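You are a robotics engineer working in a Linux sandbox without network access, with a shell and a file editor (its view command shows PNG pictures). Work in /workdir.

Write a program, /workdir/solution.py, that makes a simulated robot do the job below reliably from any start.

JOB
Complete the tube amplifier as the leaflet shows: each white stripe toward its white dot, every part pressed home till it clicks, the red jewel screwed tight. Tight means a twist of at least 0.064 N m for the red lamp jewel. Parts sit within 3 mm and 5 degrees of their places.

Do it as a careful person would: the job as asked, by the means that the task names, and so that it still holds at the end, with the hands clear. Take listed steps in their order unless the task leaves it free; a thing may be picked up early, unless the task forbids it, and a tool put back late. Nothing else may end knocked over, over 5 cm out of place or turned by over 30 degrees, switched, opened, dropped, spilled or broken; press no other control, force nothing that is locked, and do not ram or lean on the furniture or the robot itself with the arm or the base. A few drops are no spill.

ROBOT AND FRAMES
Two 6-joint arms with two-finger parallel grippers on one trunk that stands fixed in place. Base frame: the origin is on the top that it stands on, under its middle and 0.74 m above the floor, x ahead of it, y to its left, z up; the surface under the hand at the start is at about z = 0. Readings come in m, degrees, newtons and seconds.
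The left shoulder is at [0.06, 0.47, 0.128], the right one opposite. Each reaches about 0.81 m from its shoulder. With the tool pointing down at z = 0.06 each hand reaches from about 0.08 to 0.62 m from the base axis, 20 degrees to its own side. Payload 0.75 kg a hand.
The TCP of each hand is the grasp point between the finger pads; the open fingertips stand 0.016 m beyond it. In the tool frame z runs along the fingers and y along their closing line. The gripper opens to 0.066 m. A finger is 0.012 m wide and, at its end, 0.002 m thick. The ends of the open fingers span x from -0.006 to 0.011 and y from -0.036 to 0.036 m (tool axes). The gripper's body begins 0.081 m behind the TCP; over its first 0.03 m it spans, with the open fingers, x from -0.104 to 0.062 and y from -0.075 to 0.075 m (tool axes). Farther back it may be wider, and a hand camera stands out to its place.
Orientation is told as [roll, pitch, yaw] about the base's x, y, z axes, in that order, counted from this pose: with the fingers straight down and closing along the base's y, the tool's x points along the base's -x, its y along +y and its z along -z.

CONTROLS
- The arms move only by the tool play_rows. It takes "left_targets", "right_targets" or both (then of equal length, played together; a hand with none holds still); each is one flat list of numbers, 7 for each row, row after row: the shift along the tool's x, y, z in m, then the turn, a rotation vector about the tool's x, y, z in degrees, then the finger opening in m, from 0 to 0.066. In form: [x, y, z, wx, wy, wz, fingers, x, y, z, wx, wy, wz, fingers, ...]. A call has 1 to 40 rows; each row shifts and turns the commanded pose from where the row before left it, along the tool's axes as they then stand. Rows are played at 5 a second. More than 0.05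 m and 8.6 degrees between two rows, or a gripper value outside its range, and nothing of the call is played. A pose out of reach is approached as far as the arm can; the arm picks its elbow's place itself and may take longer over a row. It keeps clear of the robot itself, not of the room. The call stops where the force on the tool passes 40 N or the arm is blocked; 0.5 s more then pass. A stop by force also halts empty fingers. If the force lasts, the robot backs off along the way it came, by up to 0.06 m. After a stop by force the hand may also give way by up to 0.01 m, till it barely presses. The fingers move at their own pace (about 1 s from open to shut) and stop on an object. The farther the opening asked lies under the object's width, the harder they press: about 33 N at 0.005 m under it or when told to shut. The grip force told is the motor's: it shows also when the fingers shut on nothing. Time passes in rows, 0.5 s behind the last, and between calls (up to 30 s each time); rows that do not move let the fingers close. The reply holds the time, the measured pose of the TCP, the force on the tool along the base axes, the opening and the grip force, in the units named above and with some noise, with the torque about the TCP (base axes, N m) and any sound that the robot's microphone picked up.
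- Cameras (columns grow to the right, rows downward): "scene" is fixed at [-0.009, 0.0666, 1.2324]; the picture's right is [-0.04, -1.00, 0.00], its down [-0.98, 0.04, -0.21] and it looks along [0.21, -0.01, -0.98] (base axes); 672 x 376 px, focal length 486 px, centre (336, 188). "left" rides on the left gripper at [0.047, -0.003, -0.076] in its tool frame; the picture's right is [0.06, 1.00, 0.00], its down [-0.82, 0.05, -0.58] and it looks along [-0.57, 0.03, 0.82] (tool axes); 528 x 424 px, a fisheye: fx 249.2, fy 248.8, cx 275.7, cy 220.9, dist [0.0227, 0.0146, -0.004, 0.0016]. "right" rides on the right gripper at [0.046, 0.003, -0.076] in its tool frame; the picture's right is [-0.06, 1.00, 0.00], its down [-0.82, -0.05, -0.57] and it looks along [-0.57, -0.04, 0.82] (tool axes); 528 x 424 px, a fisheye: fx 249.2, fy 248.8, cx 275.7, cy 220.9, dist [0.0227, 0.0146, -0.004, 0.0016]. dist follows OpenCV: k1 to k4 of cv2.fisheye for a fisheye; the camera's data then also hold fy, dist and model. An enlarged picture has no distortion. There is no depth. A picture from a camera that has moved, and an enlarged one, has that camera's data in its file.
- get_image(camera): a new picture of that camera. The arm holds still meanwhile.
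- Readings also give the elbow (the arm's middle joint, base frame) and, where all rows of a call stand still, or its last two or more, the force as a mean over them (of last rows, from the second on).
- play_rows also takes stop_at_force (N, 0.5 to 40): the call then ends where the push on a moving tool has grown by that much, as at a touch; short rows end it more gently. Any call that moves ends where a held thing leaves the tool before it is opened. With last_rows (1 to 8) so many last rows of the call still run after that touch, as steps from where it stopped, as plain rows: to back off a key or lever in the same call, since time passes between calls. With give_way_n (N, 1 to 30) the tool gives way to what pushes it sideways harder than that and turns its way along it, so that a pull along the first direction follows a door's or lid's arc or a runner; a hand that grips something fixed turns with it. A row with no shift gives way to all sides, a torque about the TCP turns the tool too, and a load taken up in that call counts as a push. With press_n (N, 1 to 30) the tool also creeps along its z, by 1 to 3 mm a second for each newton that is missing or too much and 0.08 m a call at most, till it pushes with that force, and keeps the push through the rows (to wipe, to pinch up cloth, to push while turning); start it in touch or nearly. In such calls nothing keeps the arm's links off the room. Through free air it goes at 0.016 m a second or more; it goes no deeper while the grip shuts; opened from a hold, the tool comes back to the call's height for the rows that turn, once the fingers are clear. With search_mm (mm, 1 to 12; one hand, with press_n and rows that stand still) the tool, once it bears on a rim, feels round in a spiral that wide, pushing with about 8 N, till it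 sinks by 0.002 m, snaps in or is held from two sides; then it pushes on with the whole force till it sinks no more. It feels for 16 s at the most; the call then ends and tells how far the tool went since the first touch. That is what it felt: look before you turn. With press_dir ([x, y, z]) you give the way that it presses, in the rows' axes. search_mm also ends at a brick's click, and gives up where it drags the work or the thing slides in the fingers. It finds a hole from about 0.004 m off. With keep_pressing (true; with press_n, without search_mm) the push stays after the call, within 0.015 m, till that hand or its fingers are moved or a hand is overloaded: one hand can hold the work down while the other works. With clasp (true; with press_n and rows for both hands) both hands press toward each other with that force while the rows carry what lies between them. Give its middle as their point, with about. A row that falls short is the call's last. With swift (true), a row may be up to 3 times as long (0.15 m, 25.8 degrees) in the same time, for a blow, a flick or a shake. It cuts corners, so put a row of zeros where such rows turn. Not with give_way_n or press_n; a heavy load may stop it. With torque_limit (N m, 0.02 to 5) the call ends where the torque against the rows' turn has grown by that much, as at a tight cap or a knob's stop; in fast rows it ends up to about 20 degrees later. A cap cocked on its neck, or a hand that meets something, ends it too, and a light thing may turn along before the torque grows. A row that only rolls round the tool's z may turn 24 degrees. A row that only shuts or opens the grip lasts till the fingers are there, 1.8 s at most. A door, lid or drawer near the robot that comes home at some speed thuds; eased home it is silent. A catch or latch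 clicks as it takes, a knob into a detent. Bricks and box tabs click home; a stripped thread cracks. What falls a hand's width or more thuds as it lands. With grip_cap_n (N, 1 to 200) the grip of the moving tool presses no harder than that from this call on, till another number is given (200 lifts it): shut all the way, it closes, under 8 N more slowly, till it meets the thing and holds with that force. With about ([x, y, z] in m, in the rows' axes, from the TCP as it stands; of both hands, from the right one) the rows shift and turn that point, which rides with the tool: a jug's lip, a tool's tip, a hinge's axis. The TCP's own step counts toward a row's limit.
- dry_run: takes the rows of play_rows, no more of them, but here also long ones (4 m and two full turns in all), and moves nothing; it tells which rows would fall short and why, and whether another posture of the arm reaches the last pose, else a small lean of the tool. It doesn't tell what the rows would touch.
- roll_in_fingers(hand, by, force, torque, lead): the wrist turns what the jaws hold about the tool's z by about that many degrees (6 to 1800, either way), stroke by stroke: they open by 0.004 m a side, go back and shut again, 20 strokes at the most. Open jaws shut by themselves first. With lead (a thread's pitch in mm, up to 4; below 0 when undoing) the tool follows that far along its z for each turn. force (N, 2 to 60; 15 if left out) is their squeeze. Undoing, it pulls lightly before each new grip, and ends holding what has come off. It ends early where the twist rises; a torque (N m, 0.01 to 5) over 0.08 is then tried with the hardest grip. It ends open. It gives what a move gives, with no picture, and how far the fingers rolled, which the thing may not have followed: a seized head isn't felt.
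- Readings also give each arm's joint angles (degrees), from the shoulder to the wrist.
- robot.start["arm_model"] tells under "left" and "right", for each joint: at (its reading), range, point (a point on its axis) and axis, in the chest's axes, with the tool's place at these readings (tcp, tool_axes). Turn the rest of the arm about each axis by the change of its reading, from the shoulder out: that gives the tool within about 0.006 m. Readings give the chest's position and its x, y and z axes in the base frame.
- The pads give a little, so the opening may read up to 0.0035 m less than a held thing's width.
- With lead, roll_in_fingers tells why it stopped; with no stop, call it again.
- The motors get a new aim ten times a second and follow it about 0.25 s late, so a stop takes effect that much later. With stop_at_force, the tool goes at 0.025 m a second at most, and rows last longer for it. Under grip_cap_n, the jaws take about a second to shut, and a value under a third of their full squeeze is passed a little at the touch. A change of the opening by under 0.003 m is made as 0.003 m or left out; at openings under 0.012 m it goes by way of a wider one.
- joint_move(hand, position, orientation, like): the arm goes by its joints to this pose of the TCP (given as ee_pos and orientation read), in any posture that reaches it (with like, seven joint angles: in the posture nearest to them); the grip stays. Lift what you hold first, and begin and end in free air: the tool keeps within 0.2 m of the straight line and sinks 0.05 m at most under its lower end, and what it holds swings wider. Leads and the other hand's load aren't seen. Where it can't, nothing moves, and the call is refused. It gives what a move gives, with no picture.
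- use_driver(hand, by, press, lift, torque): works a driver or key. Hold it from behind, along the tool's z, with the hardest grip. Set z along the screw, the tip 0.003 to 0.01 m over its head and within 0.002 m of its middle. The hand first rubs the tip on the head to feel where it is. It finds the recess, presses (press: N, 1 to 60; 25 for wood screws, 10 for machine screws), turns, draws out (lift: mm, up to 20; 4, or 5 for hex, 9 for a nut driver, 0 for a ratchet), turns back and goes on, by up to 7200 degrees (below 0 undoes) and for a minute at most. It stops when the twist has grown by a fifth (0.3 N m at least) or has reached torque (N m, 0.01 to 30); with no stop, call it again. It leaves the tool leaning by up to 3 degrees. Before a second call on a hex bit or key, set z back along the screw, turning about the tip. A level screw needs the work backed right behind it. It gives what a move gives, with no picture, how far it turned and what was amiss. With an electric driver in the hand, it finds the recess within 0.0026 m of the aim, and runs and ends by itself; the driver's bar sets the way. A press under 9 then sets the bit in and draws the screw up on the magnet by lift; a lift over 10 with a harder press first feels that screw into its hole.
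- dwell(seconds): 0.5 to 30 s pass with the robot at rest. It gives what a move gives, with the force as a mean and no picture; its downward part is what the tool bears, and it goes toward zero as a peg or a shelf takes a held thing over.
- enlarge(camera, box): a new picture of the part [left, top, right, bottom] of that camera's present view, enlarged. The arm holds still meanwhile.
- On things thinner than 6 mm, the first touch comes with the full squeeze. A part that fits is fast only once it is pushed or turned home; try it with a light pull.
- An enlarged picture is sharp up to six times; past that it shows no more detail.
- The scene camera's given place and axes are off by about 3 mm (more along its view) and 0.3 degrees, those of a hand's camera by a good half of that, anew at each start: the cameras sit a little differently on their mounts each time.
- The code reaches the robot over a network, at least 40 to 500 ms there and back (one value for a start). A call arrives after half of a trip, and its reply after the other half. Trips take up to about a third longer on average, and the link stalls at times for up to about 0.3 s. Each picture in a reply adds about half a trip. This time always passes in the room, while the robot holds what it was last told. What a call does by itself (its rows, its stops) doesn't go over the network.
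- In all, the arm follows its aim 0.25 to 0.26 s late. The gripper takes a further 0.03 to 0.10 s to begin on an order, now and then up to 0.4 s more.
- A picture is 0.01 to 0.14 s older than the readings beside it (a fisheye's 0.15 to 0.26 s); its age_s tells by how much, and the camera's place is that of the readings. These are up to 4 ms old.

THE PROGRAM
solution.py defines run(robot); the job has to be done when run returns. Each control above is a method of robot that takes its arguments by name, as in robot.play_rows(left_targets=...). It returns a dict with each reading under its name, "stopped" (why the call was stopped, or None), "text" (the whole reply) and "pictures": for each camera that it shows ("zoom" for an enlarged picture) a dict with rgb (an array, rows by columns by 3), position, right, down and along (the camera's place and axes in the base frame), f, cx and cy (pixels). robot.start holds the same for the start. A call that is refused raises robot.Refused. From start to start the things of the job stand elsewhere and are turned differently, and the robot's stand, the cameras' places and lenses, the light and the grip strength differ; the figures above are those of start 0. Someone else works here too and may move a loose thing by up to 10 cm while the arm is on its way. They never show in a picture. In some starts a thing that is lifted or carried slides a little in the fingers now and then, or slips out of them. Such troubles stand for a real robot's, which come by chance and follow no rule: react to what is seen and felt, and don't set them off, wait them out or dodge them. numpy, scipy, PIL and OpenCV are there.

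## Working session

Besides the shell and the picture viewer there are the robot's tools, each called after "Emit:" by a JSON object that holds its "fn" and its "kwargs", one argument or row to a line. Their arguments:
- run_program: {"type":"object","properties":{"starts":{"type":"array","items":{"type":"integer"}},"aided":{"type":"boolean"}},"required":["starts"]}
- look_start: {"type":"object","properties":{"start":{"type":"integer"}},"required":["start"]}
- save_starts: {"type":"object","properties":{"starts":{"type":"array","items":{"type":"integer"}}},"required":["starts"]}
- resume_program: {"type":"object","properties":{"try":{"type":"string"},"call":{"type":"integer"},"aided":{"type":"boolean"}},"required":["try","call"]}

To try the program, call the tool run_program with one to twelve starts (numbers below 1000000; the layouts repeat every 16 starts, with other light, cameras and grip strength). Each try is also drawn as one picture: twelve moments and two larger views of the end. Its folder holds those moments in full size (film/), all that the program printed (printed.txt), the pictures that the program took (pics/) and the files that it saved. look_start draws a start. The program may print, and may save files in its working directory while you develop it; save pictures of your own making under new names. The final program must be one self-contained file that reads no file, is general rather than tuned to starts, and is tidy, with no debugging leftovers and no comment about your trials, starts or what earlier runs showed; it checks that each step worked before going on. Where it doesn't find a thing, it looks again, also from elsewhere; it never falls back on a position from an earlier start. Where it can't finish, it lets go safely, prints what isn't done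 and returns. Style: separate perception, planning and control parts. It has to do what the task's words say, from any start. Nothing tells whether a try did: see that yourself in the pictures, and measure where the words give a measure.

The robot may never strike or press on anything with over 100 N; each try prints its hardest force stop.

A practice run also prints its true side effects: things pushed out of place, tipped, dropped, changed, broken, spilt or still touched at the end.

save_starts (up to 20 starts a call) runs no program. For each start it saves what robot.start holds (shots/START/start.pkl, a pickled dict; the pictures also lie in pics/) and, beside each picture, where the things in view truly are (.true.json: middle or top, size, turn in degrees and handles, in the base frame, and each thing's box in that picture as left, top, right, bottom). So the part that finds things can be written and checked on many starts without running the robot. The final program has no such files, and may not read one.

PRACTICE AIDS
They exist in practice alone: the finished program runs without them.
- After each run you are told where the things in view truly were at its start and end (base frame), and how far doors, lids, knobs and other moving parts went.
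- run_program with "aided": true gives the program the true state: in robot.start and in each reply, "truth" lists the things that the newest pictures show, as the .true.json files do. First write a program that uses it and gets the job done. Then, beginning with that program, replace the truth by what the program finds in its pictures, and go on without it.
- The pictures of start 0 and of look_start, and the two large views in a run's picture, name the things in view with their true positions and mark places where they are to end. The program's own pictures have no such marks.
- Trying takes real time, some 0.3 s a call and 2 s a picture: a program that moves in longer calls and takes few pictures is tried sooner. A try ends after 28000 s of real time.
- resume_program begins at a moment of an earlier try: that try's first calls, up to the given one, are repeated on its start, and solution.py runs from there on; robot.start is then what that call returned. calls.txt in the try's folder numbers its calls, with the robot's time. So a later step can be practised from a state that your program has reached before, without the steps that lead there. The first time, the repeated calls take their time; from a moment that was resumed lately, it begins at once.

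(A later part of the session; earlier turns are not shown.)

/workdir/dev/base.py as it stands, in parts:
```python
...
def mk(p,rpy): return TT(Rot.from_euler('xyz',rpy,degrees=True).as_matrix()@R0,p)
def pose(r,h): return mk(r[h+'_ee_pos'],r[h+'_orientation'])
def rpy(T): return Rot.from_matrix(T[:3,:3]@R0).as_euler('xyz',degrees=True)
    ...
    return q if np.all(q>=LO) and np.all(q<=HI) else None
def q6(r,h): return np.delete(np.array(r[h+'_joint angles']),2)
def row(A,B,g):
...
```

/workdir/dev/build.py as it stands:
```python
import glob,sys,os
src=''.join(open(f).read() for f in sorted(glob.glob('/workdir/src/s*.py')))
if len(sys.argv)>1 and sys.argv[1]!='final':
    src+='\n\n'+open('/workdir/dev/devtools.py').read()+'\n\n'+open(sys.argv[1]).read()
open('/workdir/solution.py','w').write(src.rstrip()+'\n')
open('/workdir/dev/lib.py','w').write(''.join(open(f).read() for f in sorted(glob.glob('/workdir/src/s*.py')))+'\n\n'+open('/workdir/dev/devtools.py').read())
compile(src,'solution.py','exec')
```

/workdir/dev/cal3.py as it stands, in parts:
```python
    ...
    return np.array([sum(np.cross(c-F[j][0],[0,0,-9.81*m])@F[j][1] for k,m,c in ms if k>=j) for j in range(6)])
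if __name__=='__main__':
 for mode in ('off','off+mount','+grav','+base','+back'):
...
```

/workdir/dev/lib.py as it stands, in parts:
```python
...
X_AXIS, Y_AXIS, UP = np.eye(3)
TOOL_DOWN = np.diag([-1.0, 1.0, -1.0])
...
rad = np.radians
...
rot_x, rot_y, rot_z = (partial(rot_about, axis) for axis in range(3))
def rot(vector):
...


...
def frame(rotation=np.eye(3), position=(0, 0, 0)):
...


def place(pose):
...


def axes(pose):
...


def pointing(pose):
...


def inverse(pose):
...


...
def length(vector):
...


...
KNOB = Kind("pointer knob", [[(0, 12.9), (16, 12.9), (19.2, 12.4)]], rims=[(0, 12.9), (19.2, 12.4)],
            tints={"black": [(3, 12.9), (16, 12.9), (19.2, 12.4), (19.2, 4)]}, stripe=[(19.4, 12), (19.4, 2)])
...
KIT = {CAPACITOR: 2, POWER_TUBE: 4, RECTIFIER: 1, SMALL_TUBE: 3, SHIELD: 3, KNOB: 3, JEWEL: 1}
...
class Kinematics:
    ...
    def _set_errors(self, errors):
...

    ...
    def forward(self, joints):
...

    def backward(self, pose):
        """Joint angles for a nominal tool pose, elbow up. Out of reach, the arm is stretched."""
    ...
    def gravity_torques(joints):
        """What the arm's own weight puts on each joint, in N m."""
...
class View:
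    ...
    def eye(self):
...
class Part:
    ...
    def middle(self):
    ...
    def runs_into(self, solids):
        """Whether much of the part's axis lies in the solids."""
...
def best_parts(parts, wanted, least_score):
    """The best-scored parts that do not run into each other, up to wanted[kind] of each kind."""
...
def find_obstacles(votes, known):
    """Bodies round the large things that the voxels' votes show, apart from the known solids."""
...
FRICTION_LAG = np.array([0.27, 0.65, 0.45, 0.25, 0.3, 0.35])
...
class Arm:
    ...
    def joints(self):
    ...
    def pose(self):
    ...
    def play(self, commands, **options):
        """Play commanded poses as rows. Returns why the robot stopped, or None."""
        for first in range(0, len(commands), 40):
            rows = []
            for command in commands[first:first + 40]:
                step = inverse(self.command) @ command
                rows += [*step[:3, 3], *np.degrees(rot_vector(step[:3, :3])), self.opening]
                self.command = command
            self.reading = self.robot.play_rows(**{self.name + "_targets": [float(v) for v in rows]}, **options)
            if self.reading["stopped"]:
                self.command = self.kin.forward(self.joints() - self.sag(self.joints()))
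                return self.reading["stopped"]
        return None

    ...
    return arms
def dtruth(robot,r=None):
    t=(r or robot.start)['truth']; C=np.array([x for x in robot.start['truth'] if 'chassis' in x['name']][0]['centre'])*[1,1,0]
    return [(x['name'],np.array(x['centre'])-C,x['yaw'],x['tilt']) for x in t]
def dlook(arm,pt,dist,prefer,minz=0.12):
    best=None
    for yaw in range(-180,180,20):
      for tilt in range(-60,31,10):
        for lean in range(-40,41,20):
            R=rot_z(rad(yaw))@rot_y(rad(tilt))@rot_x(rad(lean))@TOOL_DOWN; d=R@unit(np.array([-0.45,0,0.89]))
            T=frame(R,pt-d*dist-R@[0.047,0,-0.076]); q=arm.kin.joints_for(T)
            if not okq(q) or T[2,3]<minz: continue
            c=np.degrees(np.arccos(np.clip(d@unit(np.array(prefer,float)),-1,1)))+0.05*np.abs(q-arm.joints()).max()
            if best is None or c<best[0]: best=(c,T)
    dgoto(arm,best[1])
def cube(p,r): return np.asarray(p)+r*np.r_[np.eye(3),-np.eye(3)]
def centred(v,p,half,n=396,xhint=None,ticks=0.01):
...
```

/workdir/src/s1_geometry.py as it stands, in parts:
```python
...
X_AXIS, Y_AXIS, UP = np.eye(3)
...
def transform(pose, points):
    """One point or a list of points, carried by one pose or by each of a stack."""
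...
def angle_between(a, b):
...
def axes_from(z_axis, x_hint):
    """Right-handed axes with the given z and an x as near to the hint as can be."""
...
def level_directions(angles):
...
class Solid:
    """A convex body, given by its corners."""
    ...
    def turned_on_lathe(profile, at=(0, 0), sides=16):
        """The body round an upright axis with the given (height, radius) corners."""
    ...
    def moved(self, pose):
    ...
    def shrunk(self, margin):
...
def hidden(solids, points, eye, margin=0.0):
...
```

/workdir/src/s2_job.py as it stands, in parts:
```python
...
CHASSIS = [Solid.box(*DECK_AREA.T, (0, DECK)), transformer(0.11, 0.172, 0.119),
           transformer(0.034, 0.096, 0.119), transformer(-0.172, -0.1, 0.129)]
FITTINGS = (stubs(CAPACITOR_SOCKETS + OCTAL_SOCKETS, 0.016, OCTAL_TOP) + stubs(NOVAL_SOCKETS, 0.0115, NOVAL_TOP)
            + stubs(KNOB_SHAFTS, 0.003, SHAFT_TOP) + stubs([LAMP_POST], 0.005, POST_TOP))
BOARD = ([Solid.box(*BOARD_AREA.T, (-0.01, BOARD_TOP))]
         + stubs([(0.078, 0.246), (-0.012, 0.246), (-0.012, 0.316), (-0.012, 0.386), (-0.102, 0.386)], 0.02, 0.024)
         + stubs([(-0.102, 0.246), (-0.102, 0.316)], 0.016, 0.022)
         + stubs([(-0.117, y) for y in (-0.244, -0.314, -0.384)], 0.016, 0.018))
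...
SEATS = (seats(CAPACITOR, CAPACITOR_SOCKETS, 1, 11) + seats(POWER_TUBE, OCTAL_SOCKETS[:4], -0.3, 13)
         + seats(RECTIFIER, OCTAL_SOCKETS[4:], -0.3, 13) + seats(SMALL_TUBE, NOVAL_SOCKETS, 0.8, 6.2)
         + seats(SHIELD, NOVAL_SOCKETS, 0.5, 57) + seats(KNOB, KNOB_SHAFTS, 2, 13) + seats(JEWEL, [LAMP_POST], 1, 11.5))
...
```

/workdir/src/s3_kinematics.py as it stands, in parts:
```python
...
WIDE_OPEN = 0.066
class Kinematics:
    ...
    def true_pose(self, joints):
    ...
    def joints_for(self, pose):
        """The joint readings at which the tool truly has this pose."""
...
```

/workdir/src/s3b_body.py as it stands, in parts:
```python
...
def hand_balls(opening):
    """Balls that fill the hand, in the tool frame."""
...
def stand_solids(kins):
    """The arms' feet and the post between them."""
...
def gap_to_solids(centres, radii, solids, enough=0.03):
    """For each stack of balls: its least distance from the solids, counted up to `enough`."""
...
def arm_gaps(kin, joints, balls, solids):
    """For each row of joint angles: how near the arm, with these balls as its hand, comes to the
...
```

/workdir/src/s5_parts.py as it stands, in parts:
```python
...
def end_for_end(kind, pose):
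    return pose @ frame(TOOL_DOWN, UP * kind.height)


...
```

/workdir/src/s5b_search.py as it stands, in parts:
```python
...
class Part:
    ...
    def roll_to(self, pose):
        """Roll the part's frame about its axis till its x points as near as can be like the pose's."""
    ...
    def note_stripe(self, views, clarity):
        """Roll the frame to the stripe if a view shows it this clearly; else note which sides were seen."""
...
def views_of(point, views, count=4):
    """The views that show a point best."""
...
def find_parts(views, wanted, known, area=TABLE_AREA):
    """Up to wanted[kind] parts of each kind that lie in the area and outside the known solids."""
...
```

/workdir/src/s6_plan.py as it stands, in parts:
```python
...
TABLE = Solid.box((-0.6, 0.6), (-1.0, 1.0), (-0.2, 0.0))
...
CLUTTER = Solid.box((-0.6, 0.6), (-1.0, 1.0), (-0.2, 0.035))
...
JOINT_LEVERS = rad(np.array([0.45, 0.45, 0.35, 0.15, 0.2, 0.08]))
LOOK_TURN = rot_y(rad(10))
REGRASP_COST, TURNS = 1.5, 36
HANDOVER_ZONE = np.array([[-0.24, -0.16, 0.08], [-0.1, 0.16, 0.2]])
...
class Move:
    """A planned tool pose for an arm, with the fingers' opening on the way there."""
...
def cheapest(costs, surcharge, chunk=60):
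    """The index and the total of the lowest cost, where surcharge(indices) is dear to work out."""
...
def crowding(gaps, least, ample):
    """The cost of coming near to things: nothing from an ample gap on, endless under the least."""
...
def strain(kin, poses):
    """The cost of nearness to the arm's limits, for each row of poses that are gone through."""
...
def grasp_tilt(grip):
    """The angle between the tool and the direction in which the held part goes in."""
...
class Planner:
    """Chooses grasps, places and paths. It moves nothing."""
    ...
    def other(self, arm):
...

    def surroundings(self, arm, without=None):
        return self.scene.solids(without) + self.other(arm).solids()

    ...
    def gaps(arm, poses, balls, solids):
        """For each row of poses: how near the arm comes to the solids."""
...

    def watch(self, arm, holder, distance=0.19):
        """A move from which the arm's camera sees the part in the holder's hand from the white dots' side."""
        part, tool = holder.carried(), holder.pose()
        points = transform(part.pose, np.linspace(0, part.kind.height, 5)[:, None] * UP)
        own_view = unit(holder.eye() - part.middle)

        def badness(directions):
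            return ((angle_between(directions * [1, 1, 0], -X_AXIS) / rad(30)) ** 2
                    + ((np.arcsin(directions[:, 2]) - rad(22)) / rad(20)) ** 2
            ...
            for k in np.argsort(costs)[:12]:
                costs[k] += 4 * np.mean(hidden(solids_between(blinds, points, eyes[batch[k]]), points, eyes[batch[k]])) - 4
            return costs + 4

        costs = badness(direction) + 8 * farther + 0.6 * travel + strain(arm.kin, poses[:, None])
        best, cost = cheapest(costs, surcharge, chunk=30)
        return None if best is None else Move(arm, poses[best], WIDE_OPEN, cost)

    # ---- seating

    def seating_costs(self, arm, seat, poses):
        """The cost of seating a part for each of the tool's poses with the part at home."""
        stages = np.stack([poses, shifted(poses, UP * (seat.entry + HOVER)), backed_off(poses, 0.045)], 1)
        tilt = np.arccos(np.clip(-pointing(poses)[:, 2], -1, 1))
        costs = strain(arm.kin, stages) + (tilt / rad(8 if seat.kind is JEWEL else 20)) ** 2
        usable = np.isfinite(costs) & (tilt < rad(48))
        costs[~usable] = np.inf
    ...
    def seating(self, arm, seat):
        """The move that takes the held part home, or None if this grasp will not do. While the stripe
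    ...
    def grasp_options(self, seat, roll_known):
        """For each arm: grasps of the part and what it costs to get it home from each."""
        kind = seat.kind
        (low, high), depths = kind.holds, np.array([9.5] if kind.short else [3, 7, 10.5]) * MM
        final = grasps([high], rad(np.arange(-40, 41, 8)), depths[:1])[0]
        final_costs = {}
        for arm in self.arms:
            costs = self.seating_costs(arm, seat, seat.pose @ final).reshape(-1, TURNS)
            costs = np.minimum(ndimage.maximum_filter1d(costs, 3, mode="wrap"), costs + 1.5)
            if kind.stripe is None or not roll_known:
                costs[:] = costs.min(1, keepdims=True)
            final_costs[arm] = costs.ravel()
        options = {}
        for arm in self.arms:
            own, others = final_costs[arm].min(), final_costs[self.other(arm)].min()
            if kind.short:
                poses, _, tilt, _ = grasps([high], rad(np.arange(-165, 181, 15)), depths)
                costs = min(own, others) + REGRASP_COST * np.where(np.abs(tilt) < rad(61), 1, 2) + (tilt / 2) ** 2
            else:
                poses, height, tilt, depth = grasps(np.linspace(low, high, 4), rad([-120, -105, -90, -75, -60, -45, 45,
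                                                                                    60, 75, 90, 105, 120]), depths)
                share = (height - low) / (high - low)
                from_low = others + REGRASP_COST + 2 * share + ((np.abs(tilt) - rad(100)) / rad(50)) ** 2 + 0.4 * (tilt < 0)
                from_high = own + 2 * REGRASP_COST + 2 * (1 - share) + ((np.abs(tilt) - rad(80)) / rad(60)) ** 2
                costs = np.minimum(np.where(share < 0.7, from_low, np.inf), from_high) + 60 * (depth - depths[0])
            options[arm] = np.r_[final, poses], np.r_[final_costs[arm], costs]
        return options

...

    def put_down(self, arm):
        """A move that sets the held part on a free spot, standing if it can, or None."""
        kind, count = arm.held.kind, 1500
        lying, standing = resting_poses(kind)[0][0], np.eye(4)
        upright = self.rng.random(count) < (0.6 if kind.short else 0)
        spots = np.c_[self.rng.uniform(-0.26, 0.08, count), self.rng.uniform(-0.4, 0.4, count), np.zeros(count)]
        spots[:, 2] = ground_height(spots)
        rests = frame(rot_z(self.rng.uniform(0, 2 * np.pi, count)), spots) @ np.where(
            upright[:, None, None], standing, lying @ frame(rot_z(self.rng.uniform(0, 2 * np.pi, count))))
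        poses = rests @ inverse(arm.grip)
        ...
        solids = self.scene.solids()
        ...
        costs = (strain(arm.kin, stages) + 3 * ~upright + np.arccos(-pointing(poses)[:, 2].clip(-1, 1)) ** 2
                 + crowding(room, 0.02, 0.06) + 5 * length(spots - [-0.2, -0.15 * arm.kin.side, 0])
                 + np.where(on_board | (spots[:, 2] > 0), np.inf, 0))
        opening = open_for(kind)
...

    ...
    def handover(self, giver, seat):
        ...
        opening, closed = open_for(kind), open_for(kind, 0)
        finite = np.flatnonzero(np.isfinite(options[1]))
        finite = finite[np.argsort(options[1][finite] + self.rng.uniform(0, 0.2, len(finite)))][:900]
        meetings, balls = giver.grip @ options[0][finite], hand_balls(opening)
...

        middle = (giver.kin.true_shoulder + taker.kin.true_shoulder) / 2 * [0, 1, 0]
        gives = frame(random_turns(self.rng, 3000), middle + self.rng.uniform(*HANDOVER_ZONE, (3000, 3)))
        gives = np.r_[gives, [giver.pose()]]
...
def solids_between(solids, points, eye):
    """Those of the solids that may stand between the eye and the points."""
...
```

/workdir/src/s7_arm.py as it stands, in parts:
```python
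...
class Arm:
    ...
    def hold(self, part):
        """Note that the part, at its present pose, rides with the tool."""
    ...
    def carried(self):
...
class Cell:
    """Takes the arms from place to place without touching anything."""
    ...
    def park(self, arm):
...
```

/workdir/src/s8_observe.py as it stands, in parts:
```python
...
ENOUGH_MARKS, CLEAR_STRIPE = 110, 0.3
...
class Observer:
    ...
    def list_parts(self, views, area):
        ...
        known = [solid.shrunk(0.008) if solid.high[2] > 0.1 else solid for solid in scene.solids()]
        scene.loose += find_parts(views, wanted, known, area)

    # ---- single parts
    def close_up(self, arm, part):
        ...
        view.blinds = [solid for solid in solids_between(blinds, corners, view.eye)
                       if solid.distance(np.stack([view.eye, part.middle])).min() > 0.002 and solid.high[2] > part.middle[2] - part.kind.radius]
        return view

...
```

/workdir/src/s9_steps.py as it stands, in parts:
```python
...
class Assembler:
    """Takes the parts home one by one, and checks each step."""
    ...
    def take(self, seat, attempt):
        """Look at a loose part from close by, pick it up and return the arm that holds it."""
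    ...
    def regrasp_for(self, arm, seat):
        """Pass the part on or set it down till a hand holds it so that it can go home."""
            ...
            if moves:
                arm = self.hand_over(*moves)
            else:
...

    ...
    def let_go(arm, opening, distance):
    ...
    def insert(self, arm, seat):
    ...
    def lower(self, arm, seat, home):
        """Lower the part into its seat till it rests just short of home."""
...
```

```bash
cd /workdir; python3 - <<'E'
def sub(f,a,b,n=1):
    s=open(f).read(); assert a in s,(f,a); open(f,'w').write(s.replace(a,b,n))
sub('/workdir/src/s5_parts.py','pose @ frame(TOOL_DOWN, UP * kind.height)','pose @ frame(rot_x(np.pi), UP * kind.height)')
sub('/workdir/src/s8_observe.py',''' > 0.002 and solid.high[2] > part.middle[2] - part.kind.radius]''',''' > 0.002]''')
s=open('/workdir/dev/devtools.py').read()
a=s.index('PARK=np'); b=s.index('def dtruth')
s=s[:a]+s[b:]
a=s.index('def dlook'); b=s.index('def cube')
s=s[:a]+s[b:]
open('/workdir/dev/devtools.py','w').write(s)
E
cat > dev/fake.py <<'E'
from data import *
import lib
KK={k.name:k for k in KIT}
class FakeRobot:
    class Refused(Exception): pass
    def __init__(s,start): s.start=pickle.load(open(f'/workdir/shots/{start}/start.pkl','rb')); s.t=0; s.calls=0; s.state=dict(s.start)
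    def bind(s,cell):
        s.arms={a.name:a for a in cell.arms}; s.cmd={a.name:a.command for a in cell.arms}
    def reply(s,n,gap=None):
        a=s.arms[n]; c=a.kin.backward(s.cmd[n]); q=c.copy()
        for _ in range(4): q=c+COMPLIANCE*a.kin.gravity_torques(q)
        old=a.joints(); q=np.clip(old,q-FRICTION_LAG,q+FRICTION_LAG)
        T=a.kin.forward(q); s.calls+=1
        r={n+'_ee_pos':place(T),n+'_orientation':Rotation.from_matrix(axes(T)@TOOL_DOWN).as_euler('xyz',degrees=True),n+'_joint angles':np.insert(q,2,0),'stopped':None,'text':'heard: snap'}
        if gap is not None: r[n+'_finger_gap']=gap if gap>0 else s.width-0.001; r[n+'_finger_force']=0 if gap>0 else 33
        return r
    def play_rows(s,**k):
        n='left' if 'left_targets' in k else 'right'; R=np.reshape(k[n+'_targets'],(-1,7)); assert len(R)<=40
        for r in R:
            assert length(r[:3])<=0.05 and length(r[3:6])<=8.6,r
            s.cmd[n]=s.cmd[n]@frame(rot(rad(r[3:6])),r[:3])
        s.t+=0.2*len(R)+0.8
        return s.reply(n,R[-1,6])
    def joint_move(s,hand,position,orientation,like):
        s.cmd[hand]=frame(Rotation.from_euler('xyz',orientation,degrees=True).as_matrix()@TOOL_DOWN,position); return s.reply(hand)
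class FakeObserver(Observer):
    rng=np.random.default_rng(1)
    def confirm(s,arm,part):
        if part.kind is KNOB and pointing(part.pose)[2]>0.5: s.stripe(part,arm)
        return True
    def stripe(s,part,arm):
        if part.kind.stripe is None or part.roll_known: return
        if s.rng.random()<0.5 or part.kind is KNOB: part.roll_to(part.pose@frame(rot_z(s.rng.uniform(0,6.28)))); part.roll_known=True
    def measure_held(s,arm,helper=None,clarity=0):
        part=arm.carried(); s.stripe(part,arm); arm.hold(part)
    def measure_at_rest(s,part,arms): return 1
def fake_cell(start):
    robot=FakeRobot(start); cell=Cell(robot); robot.bind(cell)
    cal=pickle.load(open(f'/workdir/dev/kin/{start}.pkl','rb'))
    for a in cell.arms:
        e,sg,m=cal[a.name]; a.kin.mount=m; a.kin._set_errors(e)
    cell.scene.fixed+=stand_solids([a.kin for a in cell.arms])
    cell.scene.fixed+=find_obstacles(np.load(f'/workdir/data/votes{start}.npy'),cell.scene.fixed)
    parts=[Part(KK[n],p,sc) for n,p,sc in pickle.load(open(f'/workdir/data/found{start}.pkl','rb'))]
    known=[solid.shrunk(0.008) for solid in cell.scene.fixed if solid.high[2] > 0.1]
    cell.scene.loose=best_parts([p for p in parts if not p.runs_into(known)],KIT,0.33)
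    for a in cell.arms: cell.park(a)
    return robot,cell
if __name__=='__main__':
  for start in map(int,sys.argv[1:]):
    robot,cell=fake_cell(start); A=Assembler(cell,FakeObserver(cell)); log=[]
    def wrapm(name,f):
        o=getattr(A,name)
        def g(*a): r=o(*a); log.append(f(r,*a)); return r
        setattr(A,name,g)
    wrapm('choose',lambda r,*a:'%s%.1f'%(r[0].arm.name[0].upper(),r[0].cost))
    wrapm('hand_over',lambda r,*a:'h%.1f'%a[0].cost)
    wrapm('put_down',lambda r,*a:'put')
    wrapm('line_up',lambda r,arm,seat:'s%.1f'%cell.planner.seating(arm,seat).cost)
    A.press=lambda arm:True
    def screw(arm,seat):
        A.lower(arm,seat,seat.pose@inverse(arm.grip)); cell.scene.seated.append(A.let_go(arm,0.03,0.045))
    A.screw_on=screw
    t=time.time()
    for seat in SEATS:
        robot.width=seat.kind.width; log.append('|'+seat.kind.name.split()[-1][:3])
        for k in range(3):
            try:
                arm = next((arm for arm in cell.arms if arm.held), None) or A.take(seat,0)
                A.insert(A.regrasp_for(arm, seat), seat); break
            except Failed as e: log.append('FAIL(%s)'%e)
        for a in cell.arms: a.held=None
    print(start,'cpu %.0f t %.0f calls %d'%(time.time()-t,robot.t,robot.calls),' '.join(log),flush=True)
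E
python3 dev/build.py final; cd dev; ls ../shots ../data | tr '\n' ' '; (python3 t12.py 0 1 2 3 4 5 6 7 > /tmp/a.txt &  python3 t12.py 8 9 10 11 12 13 14 15 > /tmp/b.txt; wait); cat /tmp/a.txt /tmp/b.txt
```

```text
../data: cand0.pkl cand8.pkl close4.pkl found0.pkl found1.pkl found10.pkl found11.pkl found12.pkl found13.pkl found14.pkl found15.pkl found2.pkl found3.pkl found4.pkl found5.pkl found6.pkl found7.pkl found8.pkl found9.pkl obst0.pkl obst1.pkl obst10.pkl obst11.pkl obst12.pkl obst13.pkl obst14.pkl obst15.pkl obst2.pkl obst3.pkl obst4.pkl obst5.pkl obst6.pkl obst7.pkl obst8.pkl obst9.pkl poses8.pkl survey0.pkl survey1.pkl survey10.pkl survey11.pkl survey12.pkl survey13.pkl survey14.pkl survey15.pkl survey2.pkl survey3.pkl survey4.pkl survey5.pkl survey6.pkl survey7.pkl survey8.pkl survey9.pkl votes0.npy votes1.npy votes10.npy votes11.npy votes12.npy votes13.npy votes14.npy votes15.npy votes2.npy votes3.npy votes4.npy votes5.npy votes6.npy votes7.npy votes8.npy votes9.npy  ../shots: 0 1 10 11 12 13 14 15 2 3 4 5 6 7 8 9 0 26s 293MB  | capab 0.80 0.80 | tubeb 0.69 0.68 0.63 0.62 | rectb 0.71 | tubes 0.57 0.54 0.53 | shiet 0.71 0.68 0.64 0.43? | knobp 0.80 0.80 0.78? 0.43? | jewer 0.51?
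1 26s 327MB  | capab 0.76 0.72 | tubeb 0.57 0.56 0.56 0.51 | rectb 0.62 | tubes 0.57 0.50 0.47 | shiet 0.66 0.62 0.60 0.46? | knobp 0.82 0.82 0.81? 0.44? | jewer 0.66?
2 25s 367MB  | capab 0.79 0.78 | tubeb 0.64 0.57 0.56 0.56 | rectb 0.58 | tubes 0.65 0.64 0.59 0.37? | shiet 0.74 0.70 0.62 0.49? | knobp 0.82 0.76 0.60? 0.37? | jewer 0.58? 0.39?
3 23s 399MB  | capab 0.79 0.73 | tubeb 0.64 0.60 0.55 0.54 | rectb 0.63 | tubes 0.54 0.52 0.50 | shiet 0.73 0.64 0.61 0.55? | knobp 0.81 0.80 0.72? | jewer 0.58?
4 31s 399MB  | capab 0.84 0.78 | tubeb 0.68 0.66 0.63 0.62 | rectb 0.57 | tubes 0.59 0.56 0.55 | shiet 0.76 0.72 0.56 0.46? | knobp 0.87? 0.83 0.82 0.38? | jewer 0.60?
5 28s 399MB  | capab 0.87 0.79 | tubeb 0.67 0.62 0.61 0.55 | rectb 0.62 | tubes 0.66 0.55 0.51? 0.49 | shiet 0.71 0.66 0.61 0.50? | knobp 0.74 0.73 0.67? 0.40? | jewer 0.59?
6 31s 431MB  | capab 0.85 0.77 | tubeb 0.65 0.62 0.62 0.55 | rectb 0.64 0.35? | tubes 0.61 0.54 0.52 0.40? | shiet 0.71 0.67 0.61 0.41? | knobp 0.73 0.69? 0.65 0.43? | jewer 0.67?
7 28s 431MB  | capab 0.75 0.69 | tubeb 0.64 0.58 0.55 0.47 | rectb 0.58 | tubes 0.54 0.53? 0.45 | shiet 0.71 0.67 0.65 0.58? | knobp 0.84 0.79 0.75 0.46? | jewer 0.64?
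8 23s 292MB  | capab 0.81 0.81 | tubeb 0.66 0.63? 0.60 0.59 0.58 | rectb 0.54 | tubes 0.67 0.60 0.53 | shiet 0.78 0.69 0.67 0.44? | knobp 0.82 0.79 0.74? 0.45? | jewer 0.67?
9 25s 326MB  | capab 0.85 0.76 | tubeb 0.70 0.59 0.56 0.56 | rectb 0.60 | tubes 0.58 0.57 0.51 0.42? | shiet 0.76 0.73 0.61? 0.58 | knobp 0.78 0.72 0.70? 0.43? | jewer 0.58? 0.43?
10 26s 365MB  | capab 0.78 0.77 | tubeb 0.60 0.57 0.56 0.55 | rectb 0.63 | tubes 0.60 0.60 0.53 | shiet 0.67 0.65 0.59 0.48? | knobp 0.78? 0.76 0.74 0.34? | jewer 0.58?
11 24s 399MB  | capab 0.81 0.72 | tubeb 0.55 0.55 0.53 0.51 | rectb 0.60 | tubes 0.51 0.49 0.45 | shiet 0.73 0.60 0.53 0.41? | knobp 0.78 0.77? 0.73 0.36? | jewer 0.64? 0.42?
12 26s 399MB  | capab 0.76 0.73 | tubeb 0.66 0.62 0.61 0.53 | rectb 0.65 | tubes 0.55 0.51 0.37 | shiet 0.66 0.60 0.51 0.46? | knobp 0.74? 0.70 0.66 0.41? | jewer 0.61? 0.34?
13 34s 399MB  | capab 0.80 0.76 | tubeb 0.65 0.64 0.60 0.56 | rectb 0.66 | tubes 0.62 0.60 0.46 | shiet 0.70 0.67 0.66 0.41? | knobp 0.80? 0.73 0.71 0.46? | jewer 0.56?
14 31s 428MB  | capab 0.73 0.70 | tubeb 0.66 0.62 0.62 0.60 | rectb 0.66 | tubes 0.57 0.56 0.55? 0.50 | shiet 0.74 0.67 0.59 0.45? | knobp 0.85? 0.80 0.79 | jewer 0.62? 0.38?
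15 33s 428MB  | capab 0.77 0.74 | tubeb 0.64 0.61 0.59 0.55 | rectb 0.63 | tubes 0.56 0.54 0.47 | shiet 0.72 0.71 0.66 0.41? | knobp 0.79 0.79? 0.76 0.37? | jewer 0.60?
```

```bash
cd /workdir/dev; timeout 550 python3 fake.py 4 2>&1 | tail -20
```

```text
4 cpu 37 t 1252 calls 601 |cap L3.8 h3.6 h1.6 s0.0 |cap L4.3 h3.4 h1.5 s0.2 |tub L0.5 s0.0 |tub L3.8 h4.1 h1.5 s0.0 |tub L3.8 h4.3 h2.0 s0.0 |tub L3.8 h3.7 h4.2 h4.4 s1.4 |rec L2.7 h1.4 s0.2 |tub R2.4 h3.9 FAIL(the other hand cannot get a view of the seat) FAIL(the other hand cannot get a view of the seat) FAIL(the other hand cannot get a view of the seat) |tub R2.5 h3.8 s0.0 |tub R2.5 h4.0 FAIL(the other hand cannot get a view of the seat) s0.0 |shi R2.3 h1.2 FAIL(the other hand cannot get a view of the seat) FAIL(the other hand cannot get a view of the seat) FAIL(the other hand cannot get a view of the seat) |shi R2.3 h1.4 s0.0 |shi L4.1 s2.6 |kno R3.0 h7.3 h4.5 h7.2 h4.8 h7.0 FAIL(no way was found to hold the pointer knob for its seat) h4.1 h7.1 h4.2 h7.3 h4.5 FAIL(no way was found to hold the pointer knob for its seat) h7.4 h4.3 h7.2 h4.2 h7.3 FAIL(no way was found to hold the pointer knob for its seat) |kno R2.1 FAIL(there is no free way for the right arm) s0.4 |kno R2.2 s0.4 |jew FAIL(no red jewel was seen where a hand can take it) FAIL(no red jewel was seen where a hand can take it) FAIL(no red jewel was seen where a hand can take it)
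```

```bash
cd /workdir; python3 - <<'E'
def sub(f,a,b,n=1):
    s=open(f).read(); assert a in s,(f,a); open(f,'w').write(s.replace(a,b,n))
f='/workdir/src/s6_plan.py'
s=open(f).read()
a=s.index('    def watch(self'); b=s.index('    # ---- seating')
s=s[:a]+'''    def watch(self, arm, holder, count=12000):
        """A move from which the arm's camera sees the part in the holder's hand from the white dots' side."""
        part = holder.carried()
        points = transform(part.pose, np.linspace(0, part.kind.height, 5)[:, None] * UP)
        low, high = [-rad(85), rad(5), 0.17, -np.pi], [rad(85), rad(55), 0.36, np.pi]
        azimuth, rise, distance, roll = self.rng.uniform(low, high, (count, 4)).T
        directions = np.cos(rise)[:, None] * level_directions(np.pi + azimuth) + np.sin(rise)[:, None] * UP
        eyes = part.middle + directions * distance[:, None]
        rotation = axes_from(-directions, UP) @ rot_z(roll) @ LOOK_TURN
        poses = frame(rotation, eyes - rotation @ place(arm.kin.mount))
        costs = ((azimuth / rad(45)) ** 2 + ((rise - rad(22)) / rad(22)) ** 2 + 10 * (distance - 0.17)
                 + 3 * (angle_between(directions, holder.eye() - part.middle) < rad(35))
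                 + 0.6 * length((arm.kin.joints_for(poses) - arm.joints()) * JOINT_LEVERS)
                 + strain(arm.kin, poses[:, None]) / 2)
        sweep = Solid.turned_on_lathe([(-0.24, 0.13), (-0.07, 0.13)]).moved(holder.pose())
        solids, balls = self.surroundings(arm) + [sweep, CLUTTER], hand_balls(WIDE_OPEN)
        blinds = [solid for solid in self.scene.solids() if solid.distance(points).min() > 0] + holder.solids(False)[2:]

        def surcharge(batch):
            extra = crowding(self.gaps(arm, poses[batch, None], balls, solids), 0.012, 0.025)
            for k in np.flatnonzero(np.isfinite(extra)):
                extra[k] += 5 * np.mean(hidden(solids_between(blinds, points, eyes[batch[k]]), points, eyes[batch[k]]))
            return extra

        best, cost = cheapest(costs, surcharge, chunk=30)
        return None if best is None else Move(arm, poses[best], WIDE_OPEN, cost)

'''+s[b:]
s=s.replace('''                costs = min(own, others) + REGRASP_COST * np.where(np.abs(tilt) < rad(61), 1, 2) + (tilt / 2) ** 2
''','''                set_down = min(own, others) + REGRASP_COST + (tilt / rad(30)) ** 2
                handed_on = min(others, own + REGRASP_COST) + REGRASP_COST + 1 + ((np.abs(tilt) - rad(140)) / rad(70)) ** 2
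                costs = np.where(np.abs(tilt) < FROM_ABOVE, set_down, np.where(np.abs(tilt) > rad(70), handed_on, np.inf))
''')
s=s.replace('REGRASP_COST, TURNS = 1.5, 36','REGRASP_COST, TURNS, FROM_ABOVE = 1.5, 36, rad(42)')
s=s.replace('''        finite = np.flatnonzero(np.isfinite(options[1]))
''','''        if kind.short and grasp_tilt(giver.grip) < FROM_ABOVE + rad(10):
            return None
        finite = np.flatnonzero(np.isfinite(options[1]) & (grasp_tilt(inverse(options[0])) < (FROM_ABOVE if kind.short else 4)))
        if not len(finite):
            return None
''')
s=s.replace('''        upright = self.rng.random(count) < (0.6 if kind.short else 0)
''','''        upright = self.rng.random(count) < (0.8 if kind.short else 0)
''')
s=s.replace('''+ 5 * length(spots - [-0.2, -0.15 * arm.kin.side, 0])''','''+ 8 * length(spots - self.between_arms() - [-0.2, 0, 0])''')
s=s.replace('''        middle = (giver.kin.true_shoulder + taker.kin.true_shoulder) / 2 * [0, 1, 0]
''','''        middle = self.between_arms()
''')
s=s.replace('''    def surroundings(self''','''    def between_arms(self):
        return np.mean([arm.kin.true_shoulder for arm in self.arms], 0) * Y_AXIS

    def surroundings(self''')
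open(f,'w').write(s)
sub('/workdir/src/s8_observe.py','''        scene.loose += find_parts(views, wanted, known, area)
''','''        for part in find_parts(views, wanted, known, area):
            part.note_stripe(views_of(part.middle, views), CLEAR_STRIPE)
            scene.loose.append(part)
''')
sub('/workdir/dev/fake.py','''    for a in cell.arms: cell.park(a)
''','''    for p in cell.scene.loose:
        if p.kind is KNOB and pointing(p.pose)[2]>0.5: FakeObserver(cell).stripe(p,None)
    for a in cell.arms: cell.park(a)
''')
E
python3 dev/build.py final; cd dev; cat > t20.py <<'E'
from fake import *
robot,cell=fake_cell(int(sys.argv[1])); P=cell.planner
for seat in SEATS:
    line=''
    for a in cell.arms:
        c=P.grasp_options(seat,True)[a][1][:11*36].reshape(11,36)
        line+=' %s best %.1f ok-turns %d'%(a.name[0],c.min(),(c.min(0)<3.5).sum())
        if seat.kind.short: line+=' '+''.join('%d'%min(x,9) if np.isfinite(x) else '.' for x in c.min(0))
    print(seat.kind.name,line)
    cell.scene.seated.append(Part(seat.kind,seat.pose))
E
python3 t20.py 4; python3 t20.py 11
```

```text
blue capacitor  l best 0.0 ok-turns 36 r best 4.0 ok-turns 0
blue capacitor  l best 0.2 ok-turns 36 r best 3.8 ok-turns 0
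black power tube  l best 0.0 ok-turns 36 r best inf ok-turns 0
black power tube  l best 0.0 ok-turns 35 r best inf ok-turns 0
black power tube  l best 0.0 ok-turns 35 r best 4.0 ok-turns 0
black power tube  l best 0.0 ok-turns 35 r best 1.4 ok-turns 19
brown rectifier  l best 0.2 ok-turns 29 r best 0.2 ok-turns 33
small tube  l best 0.0 ok-turns 35 r best inf ok-turns 0
small tube  l best 0.0 ok-turns 35 r best inf ok-turns 0
small tube  l best 0.0 ok-turns 35 r best 2.8 ok-turns 1
tube shield  l best 0.0 ok-turns 36 r best inf ok-turns 0
tube shield  l best 0.0 ok-turns 36 r best inf ok-turns 0
tube shield  l best 0.0 ok-turns 36 r best 4.1 ok-turns 0
pointer knob  l best 0.2 ok-turns 32 210000000000120000000000000001..2..2 r best 1.5 ok-turns 13 .431112.3..........43211113.........
pointer knob  l best 0.2 ok-turns 34 0000000000000000000000012.1002.21000 r best 0.4 ok-turns 21 1000013..12......32000012.1012.....3
pointer knob  l best 0.4 ok-turns 27 000012....2000000000002....212720000 r best 0.4 ok-turns 25 00001245....22000000001346...1121000
red jewel  l best 1.7 ok-turns 36 111111111111111111111111111111111111 r best 1.7 ok-turns 36 111111111111111111111111111111111111
blue capacitor  l best 0.2 ok-turns 36 r best 0.6 ok-turns 36
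blue capacitor  l best 1.4 ok-turns 36 r best 0.2 ok-turns 36
black power tube  l best 0.0 ok-turns 35 r best 6.1 ok-turns 0
black power tube  l best 0.0 ok-turns 35 r best 2.6 ok-turns 9
black power tube  l best 0.0 ok-turns 35 r best 0.6 ok-turns 25
black power tube  l best 0.2 ok-turns 29 r best 0.2 ok-turns 35
brown rectifier  l best 2.6 ok-turns 7 r best 0.0 ok-turns 35
small tube  l best 0.0 ok-turns 36 r best 4.0 ok-turns 0
small tube  l best 0.0 ok-turns 35 r best 1.4 ok-turns 14
small tube  l best 0.0 ok-turns 35 r best 0.2 ok-turns 26
tube shield  l best 0.0 ok-turns 36 r best 4.3 ok-turns 0
tube shield  l best 0.0 ok-turns 36 r best 2.6 ok-turns 36
tube shield  l best 0.0 ok-turns 36 r best 0.6 ok-turns 36
pointer knob  l best 0.2 ok-turns 32 21000000000012000000000000001..22..2 r best 0.2 ok-turns 31 21000126101..20000000000000000002..2
pointer knob  l best 0.2 ok-turns 33 000000000000000000000002..201.310000 r best 0.2 ok-turns 33 0000015.20000000000000012.1000000000
pointer knob  l best 0.4 ok-turns 18 24........2000000124.......22.210011 r best 0.4 ok-turns 29 000012.5..2000000000001346.200000000
red jewel  l best 7.1 ok-turns 0 777777777777777777777777777777777777 r best 1.7 ok-turns 36 111111111111111111111111111111111111
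```

```bash
cd /workdir/dev; (timeout 550 python3 fake.py 0 1 2 3 4 5 6 7 > /tmp/a.txt 2>&1 & timeout 550 python3 fake.py 8 9 10 11 12 13 14 15 > /tmp/b.txt 2>&1; wait); cat /tmp/a.txt /tmp/b.txt | sed 's/was seen where a hand can take it//g'
```

```text
Traceback (most recent call last):
  File "/workdir/dev/fake.py", line 53, in <module>
    robot,cell=fake_cell(start); A=Assembler(cell,FakeObserver(cell)); log=[]
               ~~~~~~~~~^^^^^^^
  File "/workdir/dev/fake.py", line 49, in fake_cell
    for a in cell.arms: cell.park(a)
                        ~~~~~~~~~^^^
  File "/workdir/dev/lib.py", line 1792, in park
    self.travel_to_joints(arm, PARKED)
    ~~~~~~~~~~~~~~~~~~~~~^^^^^^^^^^^^^
  File "/workdir/dev/lib.py", line 1776, in travel_to_joints
    raise Failed(f"there is no free way for the {arm.name} arm")
lib.Failed: there is no free way for the right arm
8 cpu 47 t 1239 calls 530 |cap L2.7 h1.8 s0.0 |cap L3.9 FAIL(there is no free way for the right arm) L3.9 h2.6 s0.2 |tub L0.5 s0.0 |tub R0.7 FAIL(there is no free way for the right arm) FAIL(the black power tube cannot go home in this grasp) h3.4 h2.9 FAIL(there is no free way for the left arm) |tub L1.3 FAIL(the black power tube cannot go home in this grasp) h3.8 h3.5 s0.6 |tub L2.4 h2.0 s0.0 |rec L4.2 h7.6 h2.8 h1.5 s0.0 |tub R3.0 h3.8 s0.0 |tub R3.6 put L2.6 h4.0 s2.3 |tub R6.5 h3.8 s1.1 |shi R1.3 s0.6 |shi R2.8 h1.4 s0.0 |shi R3.0 h1.4 s0.2 |kno R1.8 FAIL(the other hand cannot get a view of the seat) FAIL(the other hand cannot get a view of the seat) FAIL(the other hand cannot get a view of the seat) |kno R1.6 s0.1 |kno R1.8 s0.3 |jew R3.4 s1.7
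9 cpu 31 t 1171 calls 487 |cap L2.8 h2.4 s0.6 |cap L2.3 h1.9 s0.2 |tub L0.5 s0.0 |tub L3.8 h4.3 h2.3 s0.0 |tub L2.7 h2.5 FAIL(the black power tube cannot go home in this grasp) h4.0 h2.8 s1.4 |tub L2.4 h2.3 s0.3 |rec L2.8 h1.3 s0.0 |tub R2.5 h3.6 s0.0 |tub R2.5 h3.9 s0.0 |tub R3.2 h3.2 s0.2 |shi R2.7 h1.4 s0.0 |shi R3.0 s1.9 |shi R3.6 h2.3 s0.2 |kno R1.0 FAIL(the other hand cannot get a view of the seat) s0.1 |kno R1.0 s0.2 |kno R1.8 s0.3 |jew L5.6 s15.0
10 cpu 31 t 1158 calls 498 |cap L2.4 h1.6 s0.2 |cap L3.8 h1.5 s0.0 |tub L0.5 s0.0 |tub L2.9 h3.2 s0.6 |tub L3.2 put R2.4 h2.4 h3.1 h2.6 s0.2 |tub L3.6 h1.6 s0.0 |rec L2.1 h1.3 s0.2 |tub R3.1 h2.8 s0.2 |tub R3.4 h3.1 s0.1 |tub R3.4 h4.1 s0.0 |shi R2.5 h1.2 s0.0 |shi R1.3 s0.6 |shi R2.8 h1.4 s0.0 |kno R1.4 s0.1 |kno R1.4 s0.1 |kno R2.0 s0.3 |jew R3.0 s0.6
11 cpu 31 t 1228 calls 535 |cap L2.9 h2.5 s0.6 |cap L2.4 h2.0 s0.2 |tub L0.5 s0.0 |tub L3.8 h4.2 h1.5 s0.0 |tub L3.9 h3.5 FAIL(the black power tube cannot go home in this grasp) h3.8 h2.4 s0.6 |tub L4.4 h3.0 h3.4 h1.6 s0.2 |rec L2.6 h1.5 s0.0 |tub R2.4 h3.2 s0.0 |tub R2.9 h3.7 s0.0 |tub R3.9 put R3.0 h3.6 s0.0 |shi R2.3 h1.1 s0.0 |shi R2.7 h1.5 s0.0 |shi R1.3 s0.6 |kno R0.7 s0.2 |kno R0.7 s0.1 |kno R1.4 s0.4 |jew R2.7 s1.7
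12 cpu 30 t 1018 calls 455 |cap L2.9 h1.9 s0.6 |cap L2.5 h1.9 s0.2 |tub L0.5 s0.0 |tub L3.8 h3.7 h1.6 s0.0 |tub L3.0 h3.2 s0.6 |tub L3.6 h2.3 FAIL(there is no free way for the right arm) FAIL(there is no free way for the right arm) FAIL(there is no free way for the right arm) |rec L2.1 h1.3 s0.0 |tub R2.5 h3.9 s0.0 |tub R2.9 h4.0 s0.0 |tub R3.0 put R3.0 h4.1 s0.0 |shi R2.4 h1.2 s0.0 |shi R2.5 h1.2 s0.0 |shi R1.3 s0.6 |kno R1.1 s0.2 |kno R1.2 s0.2 |kno R1.9 s0.4 |jew R3.5 s1.7
13 cpu 36 t 1292 calls 559 |cap L4.1 h3.8 h1.7 s0.2 |cap L4.9 h3.2 h1.6 s0.2 |tub L0.5 s0.0 |tub L3.8 h3.0 h1.8 s0.0 |tub L3.5 h3.4 FAIL(the black power tube cannot go home in this grasp) h4.7 h3.5 s1.4 |tub L2.5 h2.1 h3.2 h2.1 s0.6 |rec L2.3 h1.4 s0.0 |tub R2.5 h3.6 h4.1 h1.4 s0.0 |tub R3.0 h3.9 s0.0 |tub R3.9 h7.6 h6.0 h3.1 s0.0 |shi R2.3 h1.2 s0.0 |shi R3.3 h1.4 s0.0 |shi R2.6 s1.6 |kno L1.1 s0.1 |kno R1.4 s0.2 |kno R2.2 s0.3 |jew R5.0 s4.1
14 cpu 35 t 1086 calls 461 |cap R2.5 h1.8 s0.2 |cap L2.4 FAIL(the fingers did not get round the blue capacitor) L2.0 h2.0 s0.2 |tub L0.5 FAIL(there is no free way for the right arm) s0.0 |tub L4.4 h3.6 h1.7 s0.0 |tub L2.9 h3.0 s0.6 |tub L3.5 h1.6 s0.1 |rec L3.0 h1.5 s0.0 |tub L0.5 s0.0 |tub R2.8 h3.9 s0.0 |tub R3.2 h3.5 s0.0 |shi R2.6 h1.4 s0.0 |shi R2.6 s1.7 |shi R3.0 h1.3 s0.0 |kno R1.4 s0.1 |kno R1.0 s0.2 |kno R1.8 FAIL(the other hand cannot get a view of the seat) FAIL(the other hand cannot get a view of the seat) FAIL(the other hand cannot get a view of the seat) |jew R3.7 s0.4
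15 cpu 33 t 1226 calls 530 |cap L3.8 h3.9 h1.3 s0.0 |cap L3.9 h3.7 h1.6 s0.2 |tub L0.5 s0.0 |tub L3.8 h3.8 h1.5 s0.0 |tub L3.8 h4.3 h1.4 s0.0 |tub L3.6 h2.6 h3.8 h2.8 s0.7 |rec L2.6 h1.5 h2.6 h1.3 s0.2 |tub R2.5 h3.7 s0.0 |tub R2.8 h7.2 h3.6 h3.3 s0.0 |tub R2.8 h3.9 s0.0 |shi R2.3 h1.5 s0.2 |shi R2.3 h1.2 s0.0 |shi L4.5 s2.6 |kno R1.9 s1.0 |kno R1.1 s0.4 |kno L2.3 s0.3 |jew R2.2 s0.8
```

```bash
cd /workdir; python3 - <<'E'
def sub(f,a,b,n=1):
    s=open(f).read(); assert a in s,(f,a); open(f,'w').write(s.replace(a,b,n))
sub('/workdir/src/s6_plan.py','''            if kind.stripe is None or not roll_known:
                costs[:] = costs.min(1, keepdims=True)
''','''            if kind.stripe is None:
                costs[:] = costs.min(1, keepdims=True)
            elif not roll_known:
                costs[:] = np.minimum(costs, costs.min(1, keepdims=True) + 3 * REGRASP_COST).mean(1, keepdims=True)
''')
sub('/workdir/dev/fake.py','''if __name__=='__main__':
''','''def why(cell,arm,q):
    out=[]
    names={id(TABLE):'table'}; names.update({id(s):'chassis' for s in CHASSIS}); names.update({id(s):'fit' for s in FITTINGS+BOARD})
    S=[(names.get(id(s),'fixed%s'%np.round(s.high,2)),s) for s in cell.scene.fixed]+[(p.kind.name,s) for p in cell.scene.loose+cell.scene.seated for s in p.solids()]+[('other%d'%i,s) for i,s in enumerate(cell.other(arm).solids())]
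    for n,s in S:
        g=gap_to_solids(transform(arm.kin.true_pose(q[None]),arm.balls()[:,:3]),arm.balls()[:,3],[s])[0]; g2=arm_gaps(arm.kin,q[None],arm.balls(),[s])[0]
        if g2<0.02 and g2<arm_gaps(arm.kin,q[None],arm.balls(),[])[0]: out.append('%s %.0f/%.0f'%(n,g*1e3,g2*1e3))
    return 'q%s p%s self %.0f %s'%(q.round(),place(arm.kin.true_pose(q)).round(3),1e3*arm_gaps(arm.kin,q[None],arm.balls(),[])[0],out)
_path=Planner.path
def path(self,arm,goal):
    r=_path(self,arm,goal)
    if r is None and os.environ.get('V'):
        cell=type('C',(),dict(scene=self.scene,other=staticmethod(self.other)))
        print('NOPATH',arm.name,'from',why(cell,arm,arm.joints()),'\\n   to',why(cell,arm,goal))
    return r
Planner.path=path
if __name__=='__main__':
''')
E
python3 dev/build.py final; cd dev; (V=1 timeout 550 python3 fake.py 12 14 0 > /tmp/a.txt 2>&1 & V=1 timeout 550 python3 fake.py 8 > /tmp/b.txt 2>&1; wait); cat /tmp/a.txt /tmp/b.txt | grep -v "^  File\|^    \|cpu" | cut -c1-330
```

```text
NOPATH right from q[  85.   23.  105. -132.   39.  -62.] p[-0.126  0.063  0.16 ] self 30 [] 
   to q[ 35.  18.  91.  -2.  68. 151.] p[ 0.081 -0.256  0.092] self 28 []
NOPATH right from q[  91.  -10.  143. -121.   30.  -40.] p[-0.201 -0.114  0.148] self 30 [] 
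   to q[  53.   19.   74.   -1.   85. -156.] p[-0.006 -0.137  0.171] self 12 ['fit 1/1']
NOPATH right from q[  91.  -10.  143. -121.   30.  -40.] p[-0.201 -0.114  0.148] self 30 [] 
   to q[  53.   19.   74.   -1.   85. -156.] p[-0.006 -0.137  0.171] self 12 ['fit 1/1']
NOPATH right from q[  53.   19.   74.   -1.   85. -156.] p[-0.006 -0.137  0.173] self 12 ['fit 3/3'] 
   to q[ 53.  20.  74.  -1.  85. 132.] p[-0.004 -0.138  0.171] self 13 ['fit 1/1']
NOPATH right from q[  53.   19.   74.   -1.   85. -156.] p[-0.006 -0.137  0.173] self 12 ['fit 3/3'] 
   to q[ 53.  20.  74.  -1.  85. 132.] p[-0.004 -0.138  0.171] self 13 ['fit 1/1']
NOPATH right from q[ 62.  26.  43.   0. 112.  61.] p[-0.063 -0.192  0.277] self -11 [] 
   to q[  0. -19.  91.   0. 109.   0.] p[-0.047 -0.6    0.324] self -1 []
Traceback (most recent call last):
lib.Failed: there is no free way for the right arm
NOPATH right from q[  47.   37.   48.    1.   95. -103.] p[ 0.068 -0.01   0.159] self 9 [] 
   to q[  0. -19.  91.   0. 109.   0.] p[-0.046 -0.399  0.324] self 1 []
NOPATH left from q[  1. -18.  91.   0. 109.   0.] p[-0.041  0.539  0.316] self 1 [] 
   to q[  88.   15.  130. -127.   53.  -86.] p[-0.147  0.088  0.114] self 30 ['other4 18/18']
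```

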